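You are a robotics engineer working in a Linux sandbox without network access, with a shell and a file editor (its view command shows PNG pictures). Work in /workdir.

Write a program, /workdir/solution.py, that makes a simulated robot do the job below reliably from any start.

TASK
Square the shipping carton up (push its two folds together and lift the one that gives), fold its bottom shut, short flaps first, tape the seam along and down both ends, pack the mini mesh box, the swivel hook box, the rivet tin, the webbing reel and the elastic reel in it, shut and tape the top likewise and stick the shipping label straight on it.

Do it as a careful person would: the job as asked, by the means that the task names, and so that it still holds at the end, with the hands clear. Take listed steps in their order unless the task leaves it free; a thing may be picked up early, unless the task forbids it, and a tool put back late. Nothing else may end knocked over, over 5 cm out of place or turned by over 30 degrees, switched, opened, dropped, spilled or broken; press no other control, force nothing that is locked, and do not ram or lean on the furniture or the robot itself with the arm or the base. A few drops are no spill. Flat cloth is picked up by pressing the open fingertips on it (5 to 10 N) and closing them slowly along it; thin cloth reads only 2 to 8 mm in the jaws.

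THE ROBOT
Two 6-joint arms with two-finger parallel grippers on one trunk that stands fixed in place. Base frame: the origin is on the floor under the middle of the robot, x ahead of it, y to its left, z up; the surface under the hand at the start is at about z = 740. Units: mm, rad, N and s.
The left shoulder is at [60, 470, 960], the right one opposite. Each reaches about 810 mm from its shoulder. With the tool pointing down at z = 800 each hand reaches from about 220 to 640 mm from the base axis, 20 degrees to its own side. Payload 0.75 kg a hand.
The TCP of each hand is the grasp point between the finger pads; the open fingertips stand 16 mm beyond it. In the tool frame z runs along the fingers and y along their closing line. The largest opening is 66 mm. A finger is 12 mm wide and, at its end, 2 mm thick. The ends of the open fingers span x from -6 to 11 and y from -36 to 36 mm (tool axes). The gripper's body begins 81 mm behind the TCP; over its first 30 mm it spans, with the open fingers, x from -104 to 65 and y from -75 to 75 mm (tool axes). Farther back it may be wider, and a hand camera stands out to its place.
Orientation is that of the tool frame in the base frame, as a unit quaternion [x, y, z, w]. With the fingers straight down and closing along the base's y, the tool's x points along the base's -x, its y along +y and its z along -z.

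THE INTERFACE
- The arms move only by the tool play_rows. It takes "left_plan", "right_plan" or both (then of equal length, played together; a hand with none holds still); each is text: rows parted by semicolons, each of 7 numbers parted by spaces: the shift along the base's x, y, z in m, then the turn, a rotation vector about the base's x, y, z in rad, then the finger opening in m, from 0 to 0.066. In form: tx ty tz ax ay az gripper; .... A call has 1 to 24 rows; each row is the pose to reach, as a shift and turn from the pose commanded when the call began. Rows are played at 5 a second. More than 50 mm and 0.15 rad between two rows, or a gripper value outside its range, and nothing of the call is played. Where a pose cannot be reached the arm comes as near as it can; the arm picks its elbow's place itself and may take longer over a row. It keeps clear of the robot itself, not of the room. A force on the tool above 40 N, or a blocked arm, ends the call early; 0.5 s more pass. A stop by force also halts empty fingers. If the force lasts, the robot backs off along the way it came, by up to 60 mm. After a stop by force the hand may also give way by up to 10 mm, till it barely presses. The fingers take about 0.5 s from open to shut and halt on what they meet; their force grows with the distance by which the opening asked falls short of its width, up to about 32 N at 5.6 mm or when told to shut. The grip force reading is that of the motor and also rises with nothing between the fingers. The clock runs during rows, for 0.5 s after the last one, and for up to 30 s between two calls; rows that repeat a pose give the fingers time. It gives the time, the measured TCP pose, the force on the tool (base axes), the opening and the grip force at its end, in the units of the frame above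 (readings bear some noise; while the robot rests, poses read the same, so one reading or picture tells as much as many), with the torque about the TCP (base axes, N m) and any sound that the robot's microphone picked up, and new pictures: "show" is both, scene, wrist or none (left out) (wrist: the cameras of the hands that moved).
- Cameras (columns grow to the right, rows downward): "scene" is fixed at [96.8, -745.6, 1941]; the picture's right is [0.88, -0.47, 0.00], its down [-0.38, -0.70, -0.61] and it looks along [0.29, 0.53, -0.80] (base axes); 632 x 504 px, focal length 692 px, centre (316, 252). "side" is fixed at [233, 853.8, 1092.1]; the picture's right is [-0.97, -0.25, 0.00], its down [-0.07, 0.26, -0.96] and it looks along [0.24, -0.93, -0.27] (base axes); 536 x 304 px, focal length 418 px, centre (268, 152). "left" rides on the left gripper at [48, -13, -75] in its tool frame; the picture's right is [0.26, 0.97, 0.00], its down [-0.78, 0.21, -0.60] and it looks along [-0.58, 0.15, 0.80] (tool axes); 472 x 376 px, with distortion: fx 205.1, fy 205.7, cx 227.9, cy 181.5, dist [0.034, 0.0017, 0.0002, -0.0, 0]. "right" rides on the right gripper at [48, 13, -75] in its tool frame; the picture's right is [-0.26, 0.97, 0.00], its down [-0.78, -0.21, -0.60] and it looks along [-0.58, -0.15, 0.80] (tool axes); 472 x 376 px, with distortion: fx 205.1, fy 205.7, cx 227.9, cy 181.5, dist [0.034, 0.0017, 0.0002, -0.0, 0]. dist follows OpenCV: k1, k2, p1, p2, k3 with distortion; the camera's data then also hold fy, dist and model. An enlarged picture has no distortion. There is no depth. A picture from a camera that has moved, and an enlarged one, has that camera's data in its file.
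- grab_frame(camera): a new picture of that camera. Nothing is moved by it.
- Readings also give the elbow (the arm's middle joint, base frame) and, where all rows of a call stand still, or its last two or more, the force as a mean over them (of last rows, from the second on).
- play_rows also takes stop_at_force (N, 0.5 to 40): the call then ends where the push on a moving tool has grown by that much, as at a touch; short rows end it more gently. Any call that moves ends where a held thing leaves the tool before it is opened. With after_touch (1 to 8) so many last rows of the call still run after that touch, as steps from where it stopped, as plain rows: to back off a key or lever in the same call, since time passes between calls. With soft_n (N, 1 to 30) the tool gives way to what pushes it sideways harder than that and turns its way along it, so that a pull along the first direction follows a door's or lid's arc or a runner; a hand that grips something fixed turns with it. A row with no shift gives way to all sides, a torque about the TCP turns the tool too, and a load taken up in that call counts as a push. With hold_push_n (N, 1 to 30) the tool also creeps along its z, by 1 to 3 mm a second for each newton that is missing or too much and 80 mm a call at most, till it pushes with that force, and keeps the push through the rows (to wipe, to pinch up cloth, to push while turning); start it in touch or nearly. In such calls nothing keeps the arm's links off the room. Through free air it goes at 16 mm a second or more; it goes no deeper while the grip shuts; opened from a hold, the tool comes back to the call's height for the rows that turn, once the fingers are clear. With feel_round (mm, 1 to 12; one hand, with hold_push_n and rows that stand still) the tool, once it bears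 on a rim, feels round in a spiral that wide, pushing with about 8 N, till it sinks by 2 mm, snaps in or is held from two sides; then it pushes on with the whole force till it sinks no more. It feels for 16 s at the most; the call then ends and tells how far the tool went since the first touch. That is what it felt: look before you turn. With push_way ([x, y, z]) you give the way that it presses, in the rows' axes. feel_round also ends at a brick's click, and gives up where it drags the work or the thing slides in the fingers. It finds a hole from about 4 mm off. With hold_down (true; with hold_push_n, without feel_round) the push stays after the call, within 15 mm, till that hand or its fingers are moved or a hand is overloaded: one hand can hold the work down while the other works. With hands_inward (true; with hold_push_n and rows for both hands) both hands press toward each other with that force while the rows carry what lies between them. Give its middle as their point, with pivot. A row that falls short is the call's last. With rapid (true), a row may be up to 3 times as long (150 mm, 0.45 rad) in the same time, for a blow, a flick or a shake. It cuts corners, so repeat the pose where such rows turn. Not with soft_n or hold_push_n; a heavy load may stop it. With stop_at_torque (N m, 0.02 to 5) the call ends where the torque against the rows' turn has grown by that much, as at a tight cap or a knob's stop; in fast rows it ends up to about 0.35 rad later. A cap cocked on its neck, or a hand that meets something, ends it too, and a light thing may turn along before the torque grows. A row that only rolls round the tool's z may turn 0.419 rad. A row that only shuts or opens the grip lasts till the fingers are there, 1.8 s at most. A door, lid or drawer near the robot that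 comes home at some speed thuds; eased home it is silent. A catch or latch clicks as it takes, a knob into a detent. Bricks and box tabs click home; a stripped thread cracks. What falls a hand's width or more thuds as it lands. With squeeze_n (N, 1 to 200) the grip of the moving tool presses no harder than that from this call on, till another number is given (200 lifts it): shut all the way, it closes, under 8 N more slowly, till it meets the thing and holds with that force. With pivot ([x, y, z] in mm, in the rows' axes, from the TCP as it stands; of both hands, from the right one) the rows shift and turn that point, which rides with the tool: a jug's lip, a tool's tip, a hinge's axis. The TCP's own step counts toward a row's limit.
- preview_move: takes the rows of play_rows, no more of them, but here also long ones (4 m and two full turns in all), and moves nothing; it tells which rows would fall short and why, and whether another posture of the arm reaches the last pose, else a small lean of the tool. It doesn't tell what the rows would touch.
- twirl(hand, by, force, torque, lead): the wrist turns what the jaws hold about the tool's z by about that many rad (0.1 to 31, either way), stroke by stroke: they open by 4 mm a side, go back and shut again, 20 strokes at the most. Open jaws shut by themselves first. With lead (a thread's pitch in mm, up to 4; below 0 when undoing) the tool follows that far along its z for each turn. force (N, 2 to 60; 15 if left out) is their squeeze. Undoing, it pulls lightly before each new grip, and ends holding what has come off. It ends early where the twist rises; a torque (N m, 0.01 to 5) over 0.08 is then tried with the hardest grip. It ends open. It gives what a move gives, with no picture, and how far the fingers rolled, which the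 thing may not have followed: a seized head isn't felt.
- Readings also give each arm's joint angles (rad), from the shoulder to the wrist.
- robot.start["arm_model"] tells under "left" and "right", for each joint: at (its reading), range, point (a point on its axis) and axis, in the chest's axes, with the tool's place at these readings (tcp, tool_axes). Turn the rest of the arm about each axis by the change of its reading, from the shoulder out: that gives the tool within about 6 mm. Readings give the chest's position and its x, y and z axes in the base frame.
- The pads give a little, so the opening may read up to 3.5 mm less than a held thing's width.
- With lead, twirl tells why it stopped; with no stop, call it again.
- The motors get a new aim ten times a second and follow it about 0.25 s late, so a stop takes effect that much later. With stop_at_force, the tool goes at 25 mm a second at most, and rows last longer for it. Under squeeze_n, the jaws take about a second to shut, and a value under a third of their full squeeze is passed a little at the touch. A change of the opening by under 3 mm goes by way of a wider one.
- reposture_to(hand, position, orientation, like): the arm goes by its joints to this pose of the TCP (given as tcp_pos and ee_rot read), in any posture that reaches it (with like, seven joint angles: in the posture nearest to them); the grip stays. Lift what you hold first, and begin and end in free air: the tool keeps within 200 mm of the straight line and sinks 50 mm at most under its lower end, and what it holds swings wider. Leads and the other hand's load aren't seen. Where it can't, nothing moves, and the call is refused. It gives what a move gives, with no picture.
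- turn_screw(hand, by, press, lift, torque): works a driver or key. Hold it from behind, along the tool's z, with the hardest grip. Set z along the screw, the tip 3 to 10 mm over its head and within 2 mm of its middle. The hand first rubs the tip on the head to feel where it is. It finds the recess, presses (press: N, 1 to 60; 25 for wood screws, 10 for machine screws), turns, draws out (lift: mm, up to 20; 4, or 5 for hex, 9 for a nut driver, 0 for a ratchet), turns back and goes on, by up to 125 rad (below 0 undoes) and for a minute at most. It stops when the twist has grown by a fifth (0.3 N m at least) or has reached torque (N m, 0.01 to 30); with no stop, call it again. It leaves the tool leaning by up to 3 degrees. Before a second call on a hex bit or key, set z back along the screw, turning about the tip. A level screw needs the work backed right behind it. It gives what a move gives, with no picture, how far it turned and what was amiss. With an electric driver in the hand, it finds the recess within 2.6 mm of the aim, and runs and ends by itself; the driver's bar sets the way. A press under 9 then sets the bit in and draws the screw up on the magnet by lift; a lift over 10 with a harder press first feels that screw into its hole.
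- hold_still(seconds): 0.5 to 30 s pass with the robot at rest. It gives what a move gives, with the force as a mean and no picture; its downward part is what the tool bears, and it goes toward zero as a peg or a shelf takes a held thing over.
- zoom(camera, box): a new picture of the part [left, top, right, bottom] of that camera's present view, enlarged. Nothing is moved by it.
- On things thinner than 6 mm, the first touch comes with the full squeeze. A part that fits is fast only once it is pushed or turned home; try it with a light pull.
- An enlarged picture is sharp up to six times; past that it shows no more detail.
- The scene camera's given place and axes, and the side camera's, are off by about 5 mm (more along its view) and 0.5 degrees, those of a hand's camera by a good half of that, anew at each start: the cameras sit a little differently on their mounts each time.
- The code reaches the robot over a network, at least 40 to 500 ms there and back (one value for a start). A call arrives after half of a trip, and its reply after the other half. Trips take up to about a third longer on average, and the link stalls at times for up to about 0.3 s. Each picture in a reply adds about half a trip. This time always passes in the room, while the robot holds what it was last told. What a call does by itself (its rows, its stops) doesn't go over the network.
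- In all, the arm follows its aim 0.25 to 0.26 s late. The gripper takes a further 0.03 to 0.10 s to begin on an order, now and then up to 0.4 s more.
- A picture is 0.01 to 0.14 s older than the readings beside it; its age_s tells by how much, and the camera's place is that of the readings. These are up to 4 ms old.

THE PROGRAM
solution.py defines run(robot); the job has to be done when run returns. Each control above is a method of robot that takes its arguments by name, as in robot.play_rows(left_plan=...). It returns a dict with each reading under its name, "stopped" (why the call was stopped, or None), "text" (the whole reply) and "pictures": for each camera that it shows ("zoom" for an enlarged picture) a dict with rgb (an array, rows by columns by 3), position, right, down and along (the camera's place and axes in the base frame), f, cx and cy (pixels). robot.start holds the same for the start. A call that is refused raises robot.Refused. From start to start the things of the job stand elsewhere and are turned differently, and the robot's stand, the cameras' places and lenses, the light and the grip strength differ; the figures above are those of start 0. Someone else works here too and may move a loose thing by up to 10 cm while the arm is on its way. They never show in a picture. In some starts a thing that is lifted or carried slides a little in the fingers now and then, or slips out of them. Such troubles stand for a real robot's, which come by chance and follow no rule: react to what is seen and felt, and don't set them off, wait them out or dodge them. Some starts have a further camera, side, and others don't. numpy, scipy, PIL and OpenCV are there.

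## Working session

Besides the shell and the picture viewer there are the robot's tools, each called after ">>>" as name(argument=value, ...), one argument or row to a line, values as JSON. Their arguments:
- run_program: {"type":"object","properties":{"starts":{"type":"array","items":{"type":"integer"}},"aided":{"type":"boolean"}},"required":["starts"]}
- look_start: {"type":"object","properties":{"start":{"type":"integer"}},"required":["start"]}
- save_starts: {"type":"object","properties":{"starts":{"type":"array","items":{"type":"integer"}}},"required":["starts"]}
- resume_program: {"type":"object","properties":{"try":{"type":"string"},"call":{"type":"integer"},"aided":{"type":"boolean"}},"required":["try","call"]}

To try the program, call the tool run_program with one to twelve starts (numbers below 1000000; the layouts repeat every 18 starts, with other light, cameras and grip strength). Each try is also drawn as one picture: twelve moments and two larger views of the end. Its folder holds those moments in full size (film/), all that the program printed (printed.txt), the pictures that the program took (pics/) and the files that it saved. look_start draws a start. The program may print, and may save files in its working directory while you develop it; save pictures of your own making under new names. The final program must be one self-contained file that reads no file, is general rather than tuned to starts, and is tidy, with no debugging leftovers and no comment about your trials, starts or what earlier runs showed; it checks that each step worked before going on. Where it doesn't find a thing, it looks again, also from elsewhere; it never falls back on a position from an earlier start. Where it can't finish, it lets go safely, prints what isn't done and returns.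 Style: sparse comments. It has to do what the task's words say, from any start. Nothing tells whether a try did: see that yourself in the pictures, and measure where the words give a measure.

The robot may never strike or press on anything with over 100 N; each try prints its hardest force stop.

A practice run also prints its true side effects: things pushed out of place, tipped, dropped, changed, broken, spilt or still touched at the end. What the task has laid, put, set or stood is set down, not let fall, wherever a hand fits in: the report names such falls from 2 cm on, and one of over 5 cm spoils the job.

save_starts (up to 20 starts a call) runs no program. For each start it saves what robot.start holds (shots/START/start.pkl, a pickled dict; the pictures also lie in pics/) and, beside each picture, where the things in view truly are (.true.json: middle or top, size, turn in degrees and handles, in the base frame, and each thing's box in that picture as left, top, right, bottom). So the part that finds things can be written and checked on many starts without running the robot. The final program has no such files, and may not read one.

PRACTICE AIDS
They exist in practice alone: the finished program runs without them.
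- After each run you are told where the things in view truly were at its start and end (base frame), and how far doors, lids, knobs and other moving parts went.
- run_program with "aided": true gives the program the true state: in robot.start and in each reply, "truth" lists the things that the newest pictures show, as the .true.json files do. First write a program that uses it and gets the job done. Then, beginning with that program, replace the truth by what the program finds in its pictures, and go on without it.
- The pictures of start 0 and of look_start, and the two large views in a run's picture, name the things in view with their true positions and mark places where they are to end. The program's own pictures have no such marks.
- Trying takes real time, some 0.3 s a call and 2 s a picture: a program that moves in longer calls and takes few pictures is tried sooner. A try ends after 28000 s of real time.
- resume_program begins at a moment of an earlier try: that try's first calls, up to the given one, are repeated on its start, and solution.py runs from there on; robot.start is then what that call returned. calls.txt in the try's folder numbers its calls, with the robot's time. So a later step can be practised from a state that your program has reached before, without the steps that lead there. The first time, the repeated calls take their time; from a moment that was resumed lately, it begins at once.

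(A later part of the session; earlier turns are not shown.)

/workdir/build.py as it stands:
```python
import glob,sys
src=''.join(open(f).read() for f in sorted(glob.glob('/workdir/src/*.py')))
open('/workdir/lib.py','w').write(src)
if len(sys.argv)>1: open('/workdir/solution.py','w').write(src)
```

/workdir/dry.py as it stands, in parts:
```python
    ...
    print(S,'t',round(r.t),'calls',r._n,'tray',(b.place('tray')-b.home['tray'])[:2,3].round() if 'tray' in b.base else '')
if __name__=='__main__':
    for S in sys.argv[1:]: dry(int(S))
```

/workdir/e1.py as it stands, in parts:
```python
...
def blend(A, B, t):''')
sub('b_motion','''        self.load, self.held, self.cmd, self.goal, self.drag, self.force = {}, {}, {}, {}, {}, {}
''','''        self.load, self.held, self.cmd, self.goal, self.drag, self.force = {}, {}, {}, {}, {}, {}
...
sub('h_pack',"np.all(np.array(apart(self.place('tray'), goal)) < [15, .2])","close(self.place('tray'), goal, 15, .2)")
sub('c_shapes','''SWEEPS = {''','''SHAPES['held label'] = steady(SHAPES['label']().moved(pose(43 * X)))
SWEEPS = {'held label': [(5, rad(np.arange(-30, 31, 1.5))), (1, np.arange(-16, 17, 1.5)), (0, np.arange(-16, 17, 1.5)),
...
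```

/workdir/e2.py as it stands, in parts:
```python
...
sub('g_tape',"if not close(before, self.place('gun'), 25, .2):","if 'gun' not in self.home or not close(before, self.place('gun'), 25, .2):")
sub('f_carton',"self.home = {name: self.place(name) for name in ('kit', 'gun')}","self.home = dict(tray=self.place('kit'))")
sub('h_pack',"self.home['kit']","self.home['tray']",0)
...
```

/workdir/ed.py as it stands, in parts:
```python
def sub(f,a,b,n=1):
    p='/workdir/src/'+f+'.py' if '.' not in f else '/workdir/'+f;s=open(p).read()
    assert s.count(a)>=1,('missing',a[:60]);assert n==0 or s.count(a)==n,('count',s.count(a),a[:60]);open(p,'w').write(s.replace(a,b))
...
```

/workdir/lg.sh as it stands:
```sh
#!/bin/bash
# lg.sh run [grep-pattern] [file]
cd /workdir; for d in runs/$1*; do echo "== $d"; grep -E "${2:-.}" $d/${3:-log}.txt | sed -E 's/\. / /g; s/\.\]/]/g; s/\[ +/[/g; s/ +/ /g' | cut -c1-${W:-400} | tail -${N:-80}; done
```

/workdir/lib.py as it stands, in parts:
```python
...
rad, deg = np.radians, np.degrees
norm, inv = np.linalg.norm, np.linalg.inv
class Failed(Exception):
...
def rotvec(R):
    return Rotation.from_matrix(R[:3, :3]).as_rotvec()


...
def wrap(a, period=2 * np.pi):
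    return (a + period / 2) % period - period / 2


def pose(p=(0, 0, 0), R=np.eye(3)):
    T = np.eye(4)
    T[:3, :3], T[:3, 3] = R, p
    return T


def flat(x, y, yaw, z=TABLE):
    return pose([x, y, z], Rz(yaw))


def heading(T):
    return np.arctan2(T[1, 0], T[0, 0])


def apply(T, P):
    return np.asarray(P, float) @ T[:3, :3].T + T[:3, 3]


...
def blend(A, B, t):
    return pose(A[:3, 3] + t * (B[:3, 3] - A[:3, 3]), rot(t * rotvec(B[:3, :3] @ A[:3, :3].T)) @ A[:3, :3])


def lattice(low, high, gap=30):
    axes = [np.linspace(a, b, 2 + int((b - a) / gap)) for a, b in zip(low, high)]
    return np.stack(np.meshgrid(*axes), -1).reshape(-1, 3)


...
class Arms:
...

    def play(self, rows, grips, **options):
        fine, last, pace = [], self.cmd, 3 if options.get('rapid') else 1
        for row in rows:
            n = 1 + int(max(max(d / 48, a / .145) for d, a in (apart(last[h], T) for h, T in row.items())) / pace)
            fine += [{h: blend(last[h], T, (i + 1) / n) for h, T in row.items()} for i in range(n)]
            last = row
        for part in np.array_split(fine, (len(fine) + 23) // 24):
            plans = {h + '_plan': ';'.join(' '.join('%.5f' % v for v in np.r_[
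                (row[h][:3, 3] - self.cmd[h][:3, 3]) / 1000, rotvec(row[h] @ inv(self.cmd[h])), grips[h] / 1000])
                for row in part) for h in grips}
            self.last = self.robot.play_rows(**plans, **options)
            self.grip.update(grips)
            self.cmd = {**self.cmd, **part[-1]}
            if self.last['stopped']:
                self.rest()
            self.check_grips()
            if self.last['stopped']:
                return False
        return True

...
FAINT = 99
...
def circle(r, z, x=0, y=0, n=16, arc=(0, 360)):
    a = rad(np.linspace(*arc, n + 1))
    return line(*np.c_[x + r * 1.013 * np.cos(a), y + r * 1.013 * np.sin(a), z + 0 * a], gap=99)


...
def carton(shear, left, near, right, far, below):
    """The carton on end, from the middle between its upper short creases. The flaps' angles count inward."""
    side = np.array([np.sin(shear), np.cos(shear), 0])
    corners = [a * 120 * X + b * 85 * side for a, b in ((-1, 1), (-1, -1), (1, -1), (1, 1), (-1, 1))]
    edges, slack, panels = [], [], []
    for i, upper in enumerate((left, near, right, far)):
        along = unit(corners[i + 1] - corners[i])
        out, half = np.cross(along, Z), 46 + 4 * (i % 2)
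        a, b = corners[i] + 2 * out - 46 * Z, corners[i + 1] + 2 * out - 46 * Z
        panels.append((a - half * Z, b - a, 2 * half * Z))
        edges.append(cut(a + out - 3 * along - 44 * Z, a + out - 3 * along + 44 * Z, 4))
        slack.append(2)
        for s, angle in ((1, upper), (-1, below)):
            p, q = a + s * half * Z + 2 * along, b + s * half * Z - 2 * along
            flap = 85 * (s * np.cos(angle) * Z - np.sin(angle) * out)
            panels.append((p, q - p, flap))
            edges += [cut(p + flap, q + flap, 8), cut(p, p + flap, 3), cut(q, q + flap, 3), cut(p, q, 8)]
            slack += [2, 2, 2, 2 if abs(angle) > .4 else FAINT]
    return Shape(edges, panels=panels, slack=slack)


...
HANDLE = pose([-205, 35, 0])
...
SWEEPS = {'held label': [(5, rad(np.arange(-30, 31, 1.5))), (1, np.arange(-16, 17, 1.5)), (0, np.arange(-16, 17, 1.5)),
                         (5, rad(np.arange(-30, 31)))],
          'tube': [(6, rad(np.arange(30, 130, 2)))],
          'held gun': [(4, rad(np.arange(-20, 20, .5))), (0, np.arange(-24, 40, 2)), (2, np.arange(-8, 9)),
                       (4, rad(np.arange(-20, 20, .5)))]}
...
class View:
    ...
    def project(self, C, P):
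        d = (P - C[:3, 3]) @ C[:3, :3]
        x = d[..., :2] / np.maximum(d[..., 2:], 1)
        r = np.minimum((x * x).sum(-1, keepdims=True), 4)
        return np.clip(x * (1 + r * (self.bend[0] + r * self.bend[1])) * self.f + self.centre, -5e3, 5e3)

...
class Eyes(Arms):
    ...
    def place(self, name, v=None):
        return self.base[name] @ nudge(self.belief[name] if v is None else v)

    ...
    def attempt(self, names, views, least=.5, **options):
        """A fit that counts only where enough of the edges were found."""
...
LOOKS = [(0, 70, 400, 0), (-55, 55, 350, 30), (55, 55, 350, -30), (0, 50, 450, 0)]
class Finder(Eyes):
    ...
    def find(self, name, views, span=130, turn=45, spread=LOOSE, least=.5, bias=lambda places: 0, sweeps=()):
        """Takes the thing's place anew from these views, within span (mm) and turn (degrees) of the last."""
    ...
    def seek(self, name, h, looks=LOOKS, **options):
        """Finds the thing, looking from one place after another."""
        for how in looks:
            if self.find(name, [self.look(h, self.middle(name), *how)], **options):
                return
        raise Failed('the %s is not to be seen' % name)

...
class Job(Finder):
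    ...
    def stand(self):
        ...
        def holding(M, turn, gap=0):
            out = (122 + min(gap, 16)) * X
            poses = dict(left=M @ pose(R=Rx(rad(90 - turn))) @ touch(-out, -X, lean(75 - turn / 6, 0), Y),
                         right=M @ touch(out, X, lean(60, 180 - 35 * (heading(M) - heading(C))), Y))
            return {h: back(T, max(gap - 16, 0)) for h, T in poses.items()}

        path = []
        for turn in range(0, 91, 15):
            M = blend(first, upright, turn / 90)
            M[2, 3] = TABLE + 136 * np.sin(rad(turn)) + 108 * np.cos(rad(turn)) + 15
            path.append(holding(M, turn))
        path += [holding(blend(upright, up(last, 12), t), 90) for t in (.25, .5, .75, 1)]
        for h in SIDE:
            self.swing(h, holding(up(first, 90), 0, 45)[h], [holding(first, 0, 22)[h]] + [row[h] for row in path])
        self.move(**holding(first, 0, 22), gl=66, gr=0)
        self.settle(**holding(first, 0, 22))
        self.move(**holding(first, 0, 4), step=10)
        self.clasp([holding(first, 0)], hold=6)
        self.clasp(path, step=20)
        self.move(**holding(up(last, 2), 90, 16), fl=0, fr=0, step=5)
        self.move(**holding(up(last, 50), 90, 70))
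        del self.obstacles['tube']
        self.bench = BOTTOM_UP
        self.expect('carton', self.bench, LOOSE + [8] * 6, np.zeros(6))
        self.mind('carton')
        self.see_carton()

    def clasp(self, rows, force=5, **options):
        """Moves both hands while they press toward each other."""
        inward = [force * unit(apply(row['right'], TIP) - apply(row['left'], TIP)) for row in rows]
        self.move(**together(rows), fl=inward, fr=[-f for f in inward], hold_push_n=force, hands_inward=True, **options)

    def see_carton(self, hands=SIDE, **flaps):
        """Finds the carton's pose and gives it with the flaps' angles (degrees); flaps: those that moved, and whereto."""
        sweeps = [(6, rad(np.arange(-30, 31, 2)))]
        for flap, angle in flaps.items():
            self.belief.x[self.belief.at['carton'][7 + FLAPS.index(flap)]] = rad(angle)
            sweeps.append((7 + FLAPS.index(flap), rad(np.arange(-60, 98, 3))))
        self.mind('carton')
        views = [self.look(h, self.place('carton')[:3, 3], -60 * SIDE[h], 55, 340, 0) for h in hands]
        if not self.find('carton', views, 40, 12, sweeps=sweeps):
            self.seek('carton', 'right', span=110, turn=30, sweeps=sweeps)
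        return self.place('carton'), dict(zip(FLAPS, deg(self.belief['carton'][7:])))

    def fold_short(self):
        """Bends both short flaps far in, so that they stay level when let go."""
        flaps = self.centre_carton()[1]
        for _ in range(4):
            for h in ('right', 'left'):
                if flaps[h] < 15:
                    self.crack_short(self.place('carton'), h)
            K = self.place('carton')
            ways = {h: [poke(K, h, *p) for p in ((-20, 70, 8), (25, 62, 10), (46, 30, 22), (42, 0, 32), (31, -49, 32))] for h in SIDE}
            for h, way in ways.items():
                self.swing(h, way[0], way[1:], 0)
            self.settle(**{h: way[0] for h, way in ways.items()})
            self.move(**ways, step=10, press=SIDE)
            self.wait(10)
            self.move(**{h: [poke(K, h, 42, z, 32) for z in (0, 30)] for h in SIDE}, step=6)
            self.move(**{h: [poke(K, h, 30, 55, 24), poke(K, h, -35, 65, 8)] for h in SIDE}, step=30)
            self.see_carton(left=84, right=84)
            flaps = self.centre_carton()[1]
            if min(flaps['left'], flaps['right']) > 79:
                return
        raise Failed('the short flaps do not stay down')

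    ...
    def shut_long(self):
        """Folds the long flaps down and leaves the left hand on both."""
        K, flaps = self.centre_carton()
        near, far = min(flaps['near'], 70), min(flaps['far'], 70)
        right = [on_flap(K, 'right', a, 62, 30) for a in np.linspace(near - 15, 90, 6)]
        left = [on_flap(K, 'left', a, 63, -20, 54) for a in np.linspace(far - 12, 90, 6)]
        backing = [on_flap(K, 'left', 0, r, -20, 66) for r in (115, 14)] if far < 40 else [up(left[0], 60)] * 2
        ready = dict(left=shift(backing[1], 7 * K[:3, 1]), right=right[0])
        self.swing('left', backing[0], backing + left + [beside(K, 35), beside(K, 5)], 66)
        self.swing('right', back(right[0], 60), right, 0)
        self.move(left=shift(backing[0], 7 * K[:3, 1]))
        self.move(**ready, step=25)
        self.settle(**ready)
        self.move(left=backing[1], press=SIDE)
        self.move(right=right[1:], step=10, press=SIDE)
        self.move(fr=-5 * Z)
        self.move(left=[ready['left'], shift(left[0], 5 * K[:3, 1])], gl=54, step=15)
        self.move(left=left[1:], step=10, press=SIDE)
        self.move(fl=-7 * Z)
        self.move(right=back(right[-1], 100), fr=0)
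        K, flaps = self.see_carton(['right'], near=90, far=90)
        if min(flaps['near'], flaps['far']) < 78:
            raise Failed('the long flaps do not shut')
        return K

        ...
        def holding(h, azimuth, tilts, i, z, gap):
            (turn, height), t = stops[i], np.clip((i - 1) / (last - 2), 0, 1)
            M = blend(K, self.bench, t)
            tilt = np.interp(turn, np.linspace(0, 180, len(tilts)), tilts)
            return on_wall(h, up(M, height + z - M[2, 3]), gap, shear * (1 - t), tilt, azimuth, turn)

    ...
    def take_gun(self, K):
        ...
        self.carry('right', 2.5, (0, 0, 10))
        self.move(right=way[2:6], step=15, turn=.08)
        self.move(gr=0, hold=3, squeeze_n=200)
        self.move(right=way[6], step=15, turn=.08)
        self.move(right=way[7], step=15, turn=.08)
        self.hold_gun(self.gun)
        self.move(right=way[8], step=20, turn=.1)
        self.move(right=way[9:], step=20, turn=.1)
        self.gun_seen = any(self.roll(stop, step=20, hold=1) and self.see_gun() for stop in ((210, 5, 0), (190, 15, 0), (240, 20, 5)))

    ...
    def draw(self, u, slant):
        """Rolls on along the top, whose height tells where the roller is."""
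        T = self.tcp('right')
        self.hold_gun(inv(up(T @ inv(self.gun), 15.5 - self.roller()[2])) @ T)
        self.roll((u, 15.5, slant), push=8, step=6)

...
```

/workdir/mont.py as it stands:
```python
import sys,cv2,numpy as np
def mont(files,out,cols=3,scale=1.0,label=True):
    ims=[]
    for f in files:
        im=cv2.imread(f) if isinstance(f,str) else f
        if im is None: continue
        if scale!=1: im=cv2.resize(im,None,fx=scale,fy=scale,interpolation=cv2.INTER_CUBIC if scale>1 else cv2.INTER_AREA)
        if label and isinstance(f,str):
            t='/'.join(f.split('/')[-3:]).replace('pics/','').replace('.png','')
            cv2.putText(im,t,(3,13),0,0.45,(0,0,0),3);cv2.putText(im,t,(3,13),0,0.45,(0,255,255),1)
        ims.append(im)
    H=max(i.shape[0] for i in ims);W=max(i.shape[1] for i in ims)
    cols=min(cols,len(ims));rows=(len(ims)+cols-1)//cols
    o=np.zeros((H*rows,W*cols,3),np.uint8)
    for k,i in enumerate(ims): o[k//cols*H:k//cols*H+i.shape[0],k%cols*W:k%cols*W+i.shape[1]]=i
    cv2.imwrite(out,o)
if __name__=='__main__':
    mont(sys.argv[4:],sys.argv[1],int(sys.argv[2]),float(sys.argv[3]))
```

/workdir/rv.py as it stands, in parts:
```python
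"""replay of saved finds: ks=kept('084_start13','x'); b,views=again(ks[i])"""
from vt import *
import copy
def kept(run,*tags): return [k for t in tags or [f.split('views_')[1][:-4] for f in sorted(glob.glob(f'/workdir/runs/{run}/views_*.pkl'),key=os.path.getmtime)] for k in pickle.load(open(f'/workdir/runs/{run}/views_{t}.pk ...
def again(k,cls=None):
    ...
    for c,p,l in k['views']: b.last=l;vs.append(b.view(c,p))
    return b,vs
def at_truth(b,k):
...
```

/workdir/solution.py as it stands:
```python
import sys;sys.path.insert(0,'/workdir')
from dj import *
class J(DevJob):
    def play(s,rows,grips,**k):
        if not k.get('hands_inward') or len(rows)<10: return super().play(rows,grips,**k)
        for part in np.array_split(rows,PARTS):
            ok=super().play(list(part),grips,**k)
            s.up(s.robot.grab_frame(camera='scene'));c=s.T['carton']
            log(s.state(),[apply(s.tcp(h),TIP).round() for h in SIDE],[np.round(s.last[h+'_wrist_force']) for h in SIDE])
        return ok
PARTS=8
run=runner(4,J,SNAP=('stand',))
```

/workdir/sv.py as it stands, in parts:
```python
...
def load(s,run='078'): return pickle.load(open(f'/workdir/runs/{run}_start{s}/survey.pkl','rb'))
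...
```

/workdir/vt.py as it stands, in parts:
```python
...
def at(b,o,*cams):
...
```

View /workdir/v/a.png

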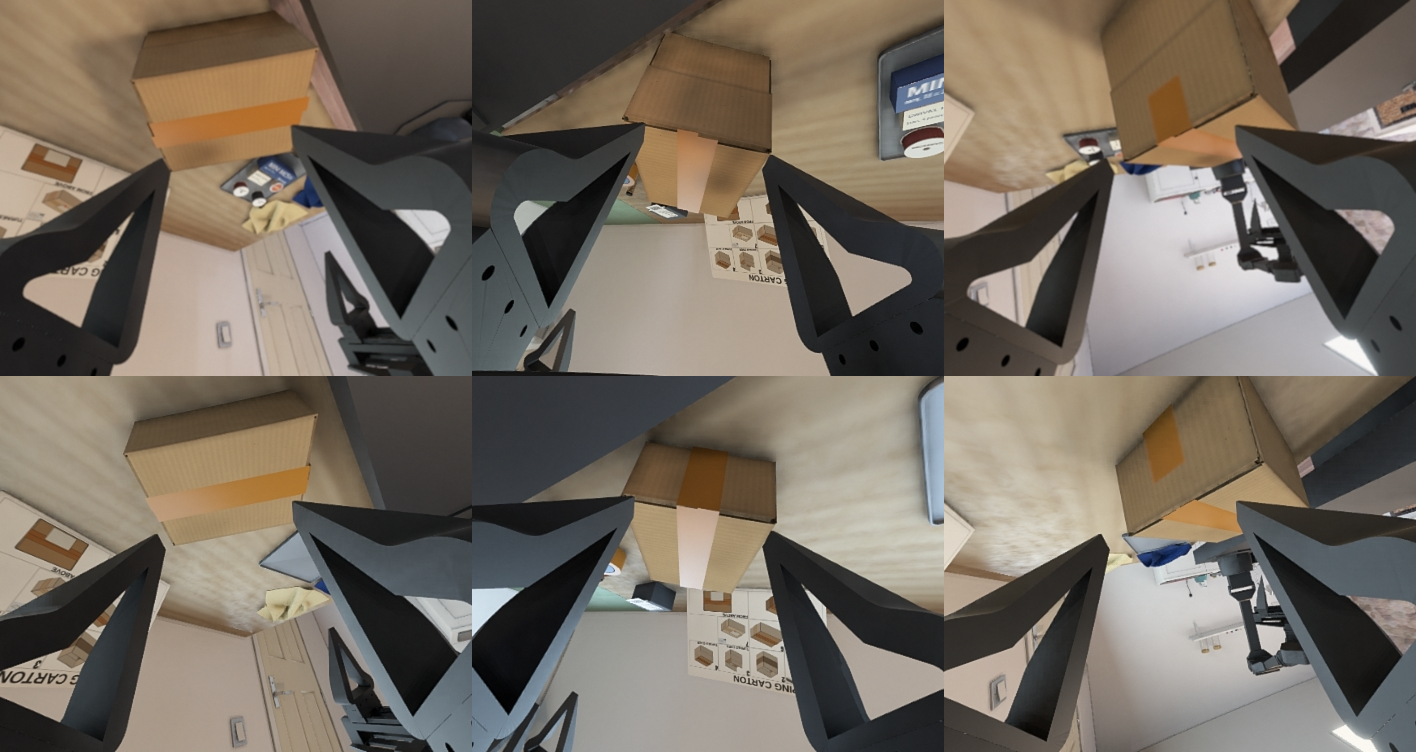

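```bash
cd /workdir; cat > t7.py <<'E'
from rv import *
from mont import mont
ims=[]
for r,t in (('093_start35','7'),('093_start35','x'),('093_start25','13')):
    k=[k for k in kept(r,t) if k['name']=='span'][-1]
    b,vs=again(k);v=vs[0];uv=v.project(b.eye(v),apply(b.place('carton'),lattice([124,-10,12],[125,10,20],5)))
    c=uv.mean(0).astype(int);im=cv2.resize(v.rgb,None,fx=3,fy=3,interpolation=cv2.INTER_CUBIC)
    for p in uv: cv2.circle(im,tuple((p*3+1).astype(int).tolist()),1,(0,255,0),-1)
    im=np.pad(im,((240,240),(240,240),(0,0)));ims.append(im[c[1]*3:c[1]*3+480,c[0]*3:c[0]*3+480,::-1])
mont(ims,'v/a.png',3,1)
E
python3 t7.py; N=400 W=250 ./lg.sh 093_start35 "stroke|bear" trace | tail -36 | head -14
```

```text
498.5 stroke:1700 r p[495 -77 1135] e[1 -3 -1] r1 F[9 5 9] g22 | 
504.5 stroke:1705 l p[356 1 955] e[-2 -0 -1] r1 F[1 -1 -4] g54 | 
507.8 stroke:1706 l p[412 33 960] e[3 0 -2] r3 F[-8 6 -2] g54 | 
509.0 stroke:1707 l p[410 33 938] e[1 0 2] r0 F[10 -6 0] g54 | 
511.7 stroke:1708 l p[409 35 932] e[0 0 0] r0 F[4 -2 12] g54 | 
527.8 stroke:1713 r p[155 134 1099] e[-7 1 -3] r2 F[2 -16 -8] g22 | 
529.9 stroke:1714 r p[151 139 1067] e[1 -0 0] r0 F[1 -4 -4] g22 | 
531.8 bear:1675 r p[166 134 1069] e[8 -1 1] r1 F[-3 14 -4] g24 | 
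533.8 stroke:1713 r p[164 133 1099] e[2 1 -2] r1 F[-0 2 -7] g24 | 
535.9 stroke:1714 r p[147 135 1061] e[-3 -4 2] r1 F[-0 1 -2] g24 | 
537.9 bear:1675 r p[168 132 1058] e[11 -3 -3] r2 F[-1 -4 -4] g25 | 
541.0 stroke:1718 r p[167 131 1021] e[9 -3 -5] r2 F[-4 8 -1] g25 | 
548.0 stroke:1719 r p[222 97 1082] e[8 -3 5] r1 F[-3 -0 -9] g25 | 
551.0 stroke:1720 r p[245 87 1163] e[4 3 -2] r2 F[0 2 -7] g22 | 
```

View /workdir/v/a.png

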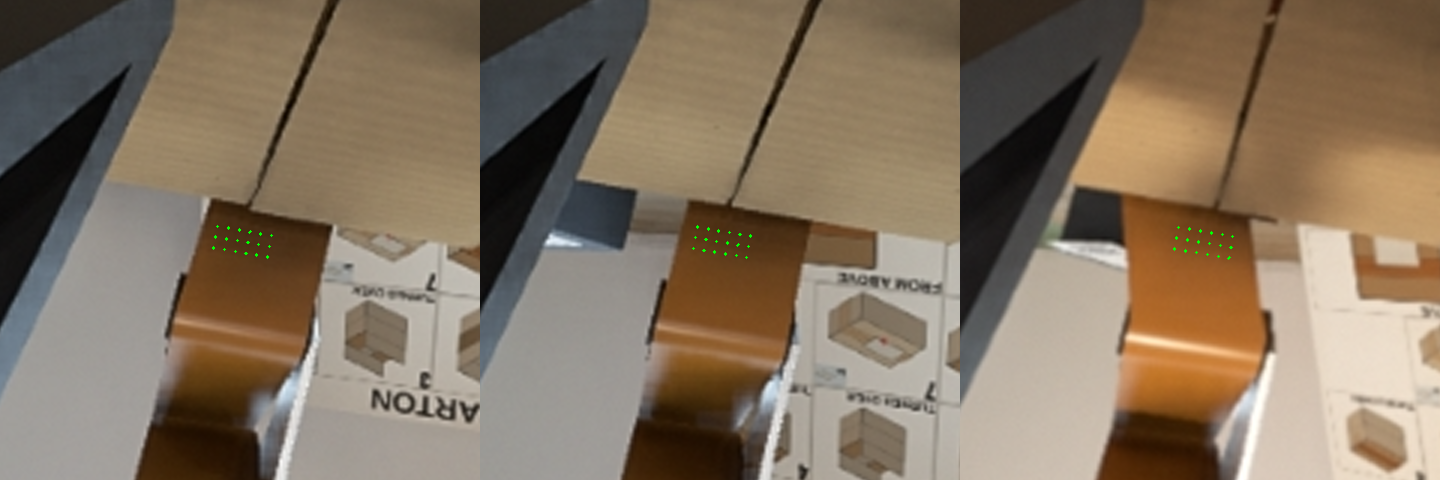

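```bash
cd /workdir; cat ed.py; cat > t7.py <<'E'
from ed import *
sub('c_shapes',"""            slack += [2, 2, 2, 2 if abs(angle) > .4 else FAINT]
""","""            covered = s > 0 and i % 2 == 0 and min(near, far) > 1.2
            slack += [FAINT if covered else 2] * 3 + [2 if abs(angle) > .4 else FAINT]
""")
sub('f_carton',"""        if not self.find('carton', views, 40, 12, sweeps=sweeps):
            self.seek('carton', 'right', span=110, turn=30, sweeps=sweeps)
""","""        if not self.find('carton', views, 40, 12, least=.72, sweeps=sweeps):
            self.seek_carton(views, sweeps)
""")
sub('f_carton',"""    def fold_short(self):""","""    def seek_carton(self, views, sweeps):
        \"\"\"Searches more widely, also for a carton that has gone askew, and looks from further places.\"\"\"
        index, middle = self.belief.at['carton'][6], self.place('carton')[:3, 3]
        for least, how in zip((.72, .68, .62, .55), LOOKS):
            for shear in (0, 25, -25, 12, -12):
                self.belief.x[index] = rad(shear)
                if self.find('carton', views, 110, 45, least=least, sweeps=sweeps):
                    return
            views = [self.look('right', middle, *how)]
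        raise Failed('the carton is not to be seen')

    def fold_short(self):""")
E
python3 t7.py; python3 build.py; cat > t7.py <<'E'
from rv import *
import time,collections
D=collections.defaultdict(list)
for r in sorted(glob.glob('runs/093_*')):
    r=r.split('/')[1]
    for k in kept(r):
        if k['name']!='carton' or 'see_carton' not in k['at']: continue
        bad=r[-2:] in('19','31','29')
        if not bad and k['true'][1][2]<1.2: continue
        b,vs=again(k);out=[]
        class J(Job):
            def fit(s,*a,**kw): r=super().fit(*a,**kw);out.append(round(r['carton'],2));return r
            def look(s,*a): raise Failed('look')
        b.__class__=J;t=time.time()
        try: b.find('carton',vs,40,12,least=.72,**k['kw']) or b.seek_carton(vs,k['kw']['sweeps']);ok=1
        except Failed: ok=0
        T,e=k['true'];P=b.place('carton')
        if bad or not ok or len(out)>1: print(r,len(vs),ok,out,(P-T)[:2,3].round(),round(deg(heading(P)-heading(T))),deg(b.belief['carton'][6:]).round(),deg(np.array(e)).round(),'%.1fs'%(time.time()-t))
        else: D[len(vs)].append(out[0])
print({k:np.sort(v).tolist() for k,v in D.items()})
E
python3 t7.py 2>&1 | sed 's/np.float64//g'
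```

```text
def sub(f,a,b,n=1):
    p='/workdir/src/'+f+'.py' if '.' not in f else '/workdir/'+f;s=open(p).read()
    assert s.count(a)>=1,('missing',a[:60]);assert n==0 or s.count(a)==n,('count',s.count(a),a[:60]);open(p,'w').write(s.replace(a,b))
def between(f,a,b,new):
    p='/workdir/src/'+f+'.py' if '.' not in f else '/workdir/'+f;s=open(p).read();i=s.index(a);j=s.index(b,i+1) if b else len(s);open(p,'w').write(s[:i]+new+s[j:])
093_start19 2 1 [(0.6), (0.61), (0.94)] [-0. -5.] 0 [27. -0. -0. -0. -0.  0.] [27.  0.  0.  0. -0.  0.] 3.3s
093_start19 2 1 [(0.61), (0.64), (0.96)] [ 0. -5.] 0 [28. -1. -0.  0. -1. -1.] [28.  0.  0.  0. -0.  0.] 3.4s
093_start19 2 1 [(0.24), (0.93)] [-1. -7.] 0 [ 2. -1.  0. 82. -1. -0.] [ 2. -0. -0. 83. -0.  0.] 2.8s
093_start21 2 1 [(0.71), (0.72), (0.4), (0.5), (0.73)] [5. 0.] -1 [ 5. 89. 86. 86. 91. -0.] [ 2. 90. 90. 90. 90.  0.] 5.0s
093_start25 2 0 [(0.69), (0.69), (0.37), (0.37), (0.41), (0.43)] [-2. -1.] -1 [-12.  82.  90.  88.  92.  88.] [-1. 90. 90. 90. 90. 90.] 5.6s
093_start26 2 0 [(0.67), (0.71), (0.37), (0.47), (0.52), (0.63)] [-6.  7.] 1 [-12.  83.  89.  88.  92.  82.] [-1. 90. 90. 90. 90. 90.] 5.4s
093_start29 2 1 [(0.64), (0.64), (0.98)] [-8. -1.] 0 [26. -1. -0. -1. -1.  0.] [26.  0.  0.  0.  0.  0.] 3.2s
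093_start29 2 1 [(0.55), (0.55), (0.95)] [-6. -1.] 0 [28. -1. -1. -2. -1. -1.] [28.  0.  0.  0.  0.  0.] 3.1s
093_start29 2 0 [(0.19), (0.41), (0.34), (0.59), (0.44), (0.46)] [-149.   58.] 32 [-12.  84.   0.  84.  11.  -0.] [ 4. -0.  2. 31. -1.  0.] 7.6s
093_start29 2 0 [(0.24), (0.36), (0.28), (0.33), (0.48), (0.36)] [-188.   64.] 40 [-12.  81.   2.   6.   5.   2.] [ 3. -0.  1. 31. -1.  0.] 5.9s
093_start29 2 0 [(0.28), (0.45), (0.3), (0.34), (0.46), (0.32)] [-188.   64.] 40 [-12.  81.   3.   7.   4.   2.] [ 3. -0.  1. 31. -1.  0.] 6.1s
093_start29 2 0 [(0.21), (0.45), (0.33), (0.35), (0.47), (0.34)] [-188.   64.] 40 [-12.  81.   4.   7.   5.   1.] [ 3. -0.  1. 31. -1.  0.] 6.0s
093_start30 2 0 [(0.66), (0.66), (0.4), (0.5), (0.57), (0.58)] [-9. -2.] 0 [-12.  85.  88.  88.  88.  87.] [-1. 90. 90. 90. 90. 90.] 5.0s
093_start31 2 1 [(0.38), (0.68), (0.95)] [ 1. -4.] 0 [28. -0. -1. -2. -1.  1.] [28.  0.  0.  0.  0.  0.] 3.0s
093_start31 2 1 [(0.65), (0.63), (0.94)] [ 2. -6.] 0 [27. -1. -1. -2. -1.  2.] [27.  0.  0.  0.  0.  0.] 3.0s
093_start31 2 1 [(0.69), (0.67), (0.92)] [ 2. -7.] -1 [27. -1.  0. -1.  3. -0.] [27.  0.  0.  0.  0.  0.] 3.0s
093_start31 2 1 [(0.27), (0.88)] [ 1. -7.] -1 [ 5. -2. -1. 83.  1.  1.] [ 5. -0. -0. 48. -2.  0.] 2.4s
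093_start33 2 0 [(0.7), (0.7), (0.4), (0.48), (0.44), (0.53)] [-6. -2.] 0 [-12.  85.  90.  88.  90.  97.] [-1. 90. 90. 90. 90. 90.] 5.5s
093_start35 2 1 [(0.71), (0.71), (0.43), (0.38), (0.75)] [ 4. -1.] 0 [ 4. 90. 86. 85. 90. -1.] [ 2. 90. 90. 90. 90.  0.] 4.4s
093_start35 2 0 [(0.71), (0.71), (0.34), (0.37), (0.47), (0.45)] [ 2. -1.] 1 [-12.  86.  90.  85.  90.  79.] [-1. 90. 90. 90. 90. 90.] 5.4s
093_start5 2 0 [(0.68), (0.68), (0.37), (0.42), (0.47), (0.53)] [ 3. -0.] 0 [-12.  85.  89.  84.  92.  90.] [-1. 90. 90. 90. 90. 90.] 5.3s
{1: [0.8, 0.88, 0.88, 0.88, 0.9, 0.9, 0.9, 0.93, 0.94, 0.94, 0.95, 0.95, 0.95, 0.95, 0.96, 0.96, 0.96, 0.96], 2: [0.72, 0.72, 0.74, 0.75, 0.77, 0.77]}
```

```bash
cd /workdir; cat > t7.py <<'E'
from ed import *
sub('f_carton',"""        if not self.find('carton', views, 40, 12, least=.72, sweeps=sweeps):
            self.seek_carton(views, sweeps)
""","""        least = .5 if min(self.belief['carton'][[8, 10]]) > 1.2 else .72
        if not self.find('carton', views, 40, 12, least=least, sweeps=sweeps):
            self.seek_carton(views, least, sweeps)
""")
sub('f_carton',"def seek_carton(self, views, sweeps):","def seek_carton(self, views, least, sweeps):")
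sub('f_carton',"""        for least, how in zip((.72, .68, .62, .55), LOOKS):""","""        for lenience, how in zip((1, .95, .87, .8), LOOKS):""")
sub('f_carton',"110, 45, least=least, sweeps","110, 45, least=least * lenience, sweeps")
sub('f_carton',"if min(flaps['near'], flaps['far']) < 78:","if min(flaps['near'], flaps['far']) < 68:")
sub('b_motion',"def play(self, rows, grips, **options):","def play(self, rows, grips, piece=24, **options):")
sub('b_motion',"np.array_split(fine, (len(fine) + 23) // 24)","np.array_split(fine, (len(fine) - 1) // piece + 1)")
sub('f_carton',"""        path += [holding(blend(upright, up(last, 12), t), 90) for t in (.25, .5, .75, 1)]
""","""        path += [holding(blend(up(upright, 10), up(last, 22), t), 90) for t in (.25, .5, .75, 1)] + [holding(up(last, 13), 90)]
""")
sub('f_carton',"self.clasp(path, step=20)","self.clasp(path, step=20, piece=5)")
E
python3 t7.py; for d in 093_start26 093_start5 093_start33 093_start30 093_start25 093_start35 093_start21 093_start34 092_start10 092_start2 092_start4; do echo $d; grep -E "roll \((210|170|143)|roller\[ *2[0-9][0-9]" runs/$d/log.txt | sed -E 's/\. / /g; s/\.\]/]/g; s/\[ +/[/g; s/ +/ /g; s/see_gun:[0-9]+ find held gun left//; s/roll \(//; s/slant//; s/true//; s/roller\[[^]]*\]//' | tr -d '\n' | sed -E 's/ 210, 5, 0\)/\n/g; s/g2[0-9.]+//g; s/, -8\)/:/g'; echo; done
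```

```text
093_start26

  [211 17 5]  -0 H [-204 25 -5] a43 !!  0.91  err[-12 5 -8] rot[1 0 -1] H[-213 34 -2] a43
  [211 14 3]  -0 H [-204 27 -6] a42 !!  0.95  err[-8 6 -8] rot[1 0 -0] H[-213 34 -1] a42
  [212 -6 8]  -1 H [-200 26 -4] a37 !!  0.91  err[-5 7 -0] rot[2 0 1] H[-200 33 0] a37 170, -40:  [170 1 -39]  -9 H [-199 27 -3] a38  143, -52:  [143 2 -53]  -9 H [-198 25 -3] a38 
  [202 6 10]  -1 H [-199 27 -6] a41 !!  0.87  err[-9 7 -12] rot[3 -0 -0] H[-212 34 -0] a41 170, -40:  [170 2 -28]  -7 H [-201 27 -5] a41  143, -52:  [146 1 -48]  -7 H [-199 27 -5] a42 
093_start5

  [212 18 12]  -1 H [-198 32 -6] a45   0.87  err[5 2 -1] rot[1 -1 2] H[-198 33 -3] a44 170, -40:  [166 1 -39]  -10 H [-200 31 -7] a45  143, -52:  [139 -3 -54]  -10 H [-199 32 -7] a45 
  [211 -9 11]  -2 H [-199 31 -6] a38 !!  0.75  err[-1 6 -17] rot[1 0 1] H[-216 34 -1] a38 170, -40:  [173 -2 -23]  -8 H [-199 32 -5] a38  143, -52:  [149 -3 -37]  -8 H [-199 32 -5] a38 
093_start33

  [214 6 1]  -1 H [-206 29 2] a39 !!  0.80  err[-5 -5 -8] rot[0 -1 0] H[-214 34 -0] a39 170, -40:  [172 1 -34]  -8 H [-206 29 2] a39  143, -52:  [148 -0 -46]  -8 H [-206 30 1] a39 
  [211 -10 12]  -0 H [-200 29 4] a36   0.93  err[-1 -5 0] rot[1 -1 1] H[-200 33 2] a35 170, -40:  [168 3 -41]  -8 H [-200 30 4] a37  143, -52:  [137 0 -55]  -10 H [-200 30 4] a36 
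093_start30

  [214 -8 9]  -0 H [-200 30 5] a37 !!  0.95  err[-1 -6 -4] rot[2 -0 0] H[-203 33 -3] a37 170, -40:  [165 1 -34]  -8 H [-200 31 5] a38  143, -52:  [141 5 -54]  -9 H [-200 31 4] a38 
  [209 -8 5]  0 H [-201 31 4] a37 !!  0.93  err[-1 -9 -4] rot[-2 -1 1] H[-205 33 -1] a37 170, -40:  [162 0 -37]  -9 H [-201 31 4] a37  143, -52:  [136 1 -51]  -10 H [-201 31 4] a37 
093_start25

  [214 -13 8]  0 H [-197 33 -2] a36   0.92  err[2 -1 0] rot[1 -0 1] H[-197 33 -3] a36 170, -40:  [165 -4 -37]  -9 H [-198 32 -2] a36  143, -52:  [141 2 -55]  -10 H [-198 33 -2] a37 
  [211 -4 8]  0 H [-203 32 -1] a37   0.95  err[1 -5 0] rot[-3 -1 1] H[-203 33 -1] a36 170, -40:  [162 2 -39]  -9 H [-202 32 -1] a37  143, -52:  [135 1 -52]  -10 H [-202 32 -1] a37 
093_start35

  [210 17 4]  -1 H [-203 35 -5] a44   0.93  err[2 -0 0] rot[-0 -1 0] H[-203 33 -1] a43 170, -40:  [167 4 -36]  -8 H [-206 34 -5] a44  143, -52:  [143 -1 -59]  -9 H [-205 34 -5] a44 
  [211 -1 7]  -1 H [-201 35 -4] a38   0.95  err[4 3 -0] rot[1 -0 1] H[-201 34 0] a38 170, -40:  [169 8 -40]  -9 H [-203 34 -3] a39  143, -52:  [141 0 -58]  -9 H [-202 34 -3] a38 
093_start21

  [215 -10 8]  0 H [-201 35 0] a35   0.90  err[3 4 3] rot[2 0 1] H[-197 33 3] a35 170, -40:  [169 4 -44]  -8 H [-200 34 1] a36  143, -52:  [135 1 -55]  -9 H [-200 34 -0] a36 
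093_start34

  [214 -3 11]  -0 H [-198 35 -5] a38   0.90  err[3 -1 1] rot[-2 -1 0] H[-198 33 -3] a37 170, -40:  [172 -2 -40]  -9 H [-199 35 -5] a37  143, -52:  [143 -1 -55]  -9 H [-198 35 -5] a38 
092_start10

  [212 -11 8]  -0 H [-200 28 -5] a36   0.93  err[-4 -1 -2] rot[-0 -0 0] H[-202 33 -5] a36 170, -40:  [166 2 -36]  -10 H [-201 27 -5] a36  143, -52:  [137 3 -52]  -10 H [-199 28 -6] a37 
  [212 -19 -8]  -1 H [-204 29 -8] a35   0.95  err[1 4 -4] rot[1 -0 2] H[-206 33 -3] a35 170, -40:  [168 2 -35]  -10 H [-202 27 -7] a36  143, -52:  [141 -0 -49]  -10 H [-202 28 -8] a36 
092_start2

  [210 9 -0]  0 H [-208 36 2] a40   0.91  err[2 -4 2] rot[-2 -1 -0] H[-206 34 1] a39 170, -40:  [170 -5 -40]  -8 H [-209 35 1] a39  143, -52:  [142 -3 -57]  -8 H [-208 36 1] a40 
  [203 -13 8]  -1 H [-201 36 2] a35   0.95  err[6 -1 1] rot[1 -0 1] H[-199 33 2] a35 170, -40:  [162 3 -41]  -8 H [-202 36 2] a36  143, -52:  [137 4 -56]  -8 H [-202 35 2] a36 
  [211 -3 11]  0 H [-197 36 2] a37   0.94  err[4 0 2] rot[1 -0 0] H[-196 33 2] a37 170, -40:  [168 5 -39]  -8 H [-197 37 3] a38  143, -52:  [141 -0 -56]  -8 H [-197 36 2] a37 
  [208 12 14]  0 H [-197 37 3] a40   0.90  err[5 -4 0] rot[-3 -0 0] H[-197 33 2] a39 170, -40:  [163 -2 -41]  -9 H [-200 37 3] a39  143, -52:  [138 4 -56]  -9 H [-198 36 2] a40 
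092_start4

  [215 -9 8]  0 H [-199 32 0] a36   0.96  err[1 -6 1] rot[-0 -1 1] H[-198 33 -3] a35 170, -40:  [168 2 -40]  -9 H [-199 32 1] a36  143, -52:  [143 2 -57]  -8 H [-200 31 -0] a36 
  [215 -9 6]  -0 H [-202 32 -2] a36   0.96  err[-1 -0 1] rot[-1 -0 0] H[-202 33 -1] a36 170, -40:  [170 -1 -41]  -8 H [-201 33 -2] a37  143, -52:  [141 0 -51]  -9 H [-200 33 -3] a36 
```

```bash
cd /workdir; python3 build.py; cat > t7.py <<'E'
from rv import *
import time,collections,sys
KS=[]
for r in sorted(glob.glob('runs/09[23]_*')):
    r=r.split('/')[1]
    for k in kept(r):
        if k['name']=='held gun' and k['true'][0] is not None: k['run']=r;KS.append(k)
pickle.dump(KS,open('v/guns.pkl','wb'));print(len(KS))
E
python3 t7.py; cat > t8.py <<'E'
from rv import *
import sys
KS=pickle.load(open('v/guns.pkl','rb'))
def ev(spread,sweeps,tag):
    lib.SWEEPS['held gun']=sweeps;E=collections.defaultdict(list)
    for k in KS:
        b,vs=again(k);K=b.place('carton');G=k['true'][0]@inv(HANDLE);u=apply(inv(K),G[:3,3])[0]
        ok=b.find('held gun',vs,0,spread=spread,least=.6) and b.attempt(['carton','held gun'],vs,.4)
        c=k['T']['carton'];K=b.place('carton')
        up_=c['centre'][2]<830;yaw=wrap(rad(c['yaw']+35),np.pi)-rad(35);sh=rad(-1 if up_ else 2)
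        Kt=flat(*c['centre'][:2],yaw,841 if up_ else 924)@pose([85*np.sin(sh),2+85*np.cos(sh),0])
        e=apply(inv(K),(b.place('held gun')@inv(HANDLE))[:3,3])-apply(inv(Kt),G[:3,3])
        E['far' if u>150 else 'top'].append(e if ok else e*np.nan)
    for n,e in E.items():
        e=np.array(e);print(tag,n,len(e),'fail',np.isnan(e[:,0]).sum(),'mean',np.nanmean(e,0),'sd',np.nanstd(e,0),'max',np.nanmax(abs(e),0))
import collections
S=lib.SWEEPS['held gun']
if __name__=='__main__':
    for y in map(float,sys.argv[1:]): ev([8,y,4,3,5,2],S,y)
E
python3 t8.py 2 4 & python3 t8.py 7 12; wait
```

```text
92
7.0 far 32 fail 0 mean [ 1.4 -0.2 -2.5] sd [5.4 2.8 4.3] max [14.5  5.9 14.3]
7.0 top 60 fail 0 mean [-0.6 -0.7 -2.4] sd [4.6 2.2 2.9] max [17.2  5.  13. ]
12.0 far 32 fail 0 mean [ 1.4 -0.2 -2.5] sd [6.  2.8 4.4] max [15.2  5.9 14.4]
12.0 top 60 fail 0 mean [-0.5 -0.7 -2.4] sd [4.7 2.2 2.9] max [18.5  5.  12.7]
2.0 far 32 fail 0 mean [ 1.3 -0.2 -2.6] sd [3.9 2.9 4.8] max [ 7.9  6.1 16.8]
2.0 top 60 fail 0 mean [-0.9 -0.7 -2.3] sd [4.6 2.2 3. ] max [15.7  5.1 13.3]
4.0 far 32 fail 0 mean [ 1.5 -0.2 -2.4] sd [4.1 2.9 4.3] max [ 8.3  6.  16.8]
4.0 top 60 fail 0 mean [-0.8 -0.7 -2.3] sd [4.5 2.2 3. ] max [16.1  5.  13.2]
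```

```bash
cd /workdir; cat > t7.py <<'E'
from rv import *
from mont import mont
KS=pickle.load(open('v/guns.pkl','rb'));ims=[]
for k in KS:
    b,vs=again(k);K=b.place('carton');G=k['true'][0]@inv(HANDLE);u=apply(inv(K),G[:3,3])[0]
    if k['run'][:3]!='093' or k['run'][9:] not in('5','26'): continue
    p0=b.place('held gun')
    b.find('held gun',vs,0,spread=[8,2,4,3,5,2],least=.6)
    e=((b.place('held gun')@inv(HANDLE))-G)[:3,3]
    if u>150 and e[2]<-9:
        print(k['run'],e,(inv(p0)@k['true'][0])[:3,3],deg(rotvec(inv(p0)@k['true'][0])))
        c=vs[0].project(b.eye(vs[0]),b.middle('held gun')[None])[0].astype(int)*4
        cr=lambda im:np.pad(im,((240,240),(240,240),(0,0)))[c[1]:c[1]+480,c[0]+60:c[0]+420,::-1]
        ims.append(cr(draw(b,vs[0],['held gun'],4)));at_truth(b,k);ims.append(cr(draw(b,vs[0],['held gun'],4)))
mont(ims,'v/a.png',4,1)
E
python3 t7.py
```

```text
093_start26 [ -3.1  10.9 -11.8] [-3.2  6.7  7.6] [-4.5  4.  -0.5]
093_start5 [  2.5   5.3 -17. ] [-4.1  2.4  7.5] [-2.   0.7 -1.6]
```

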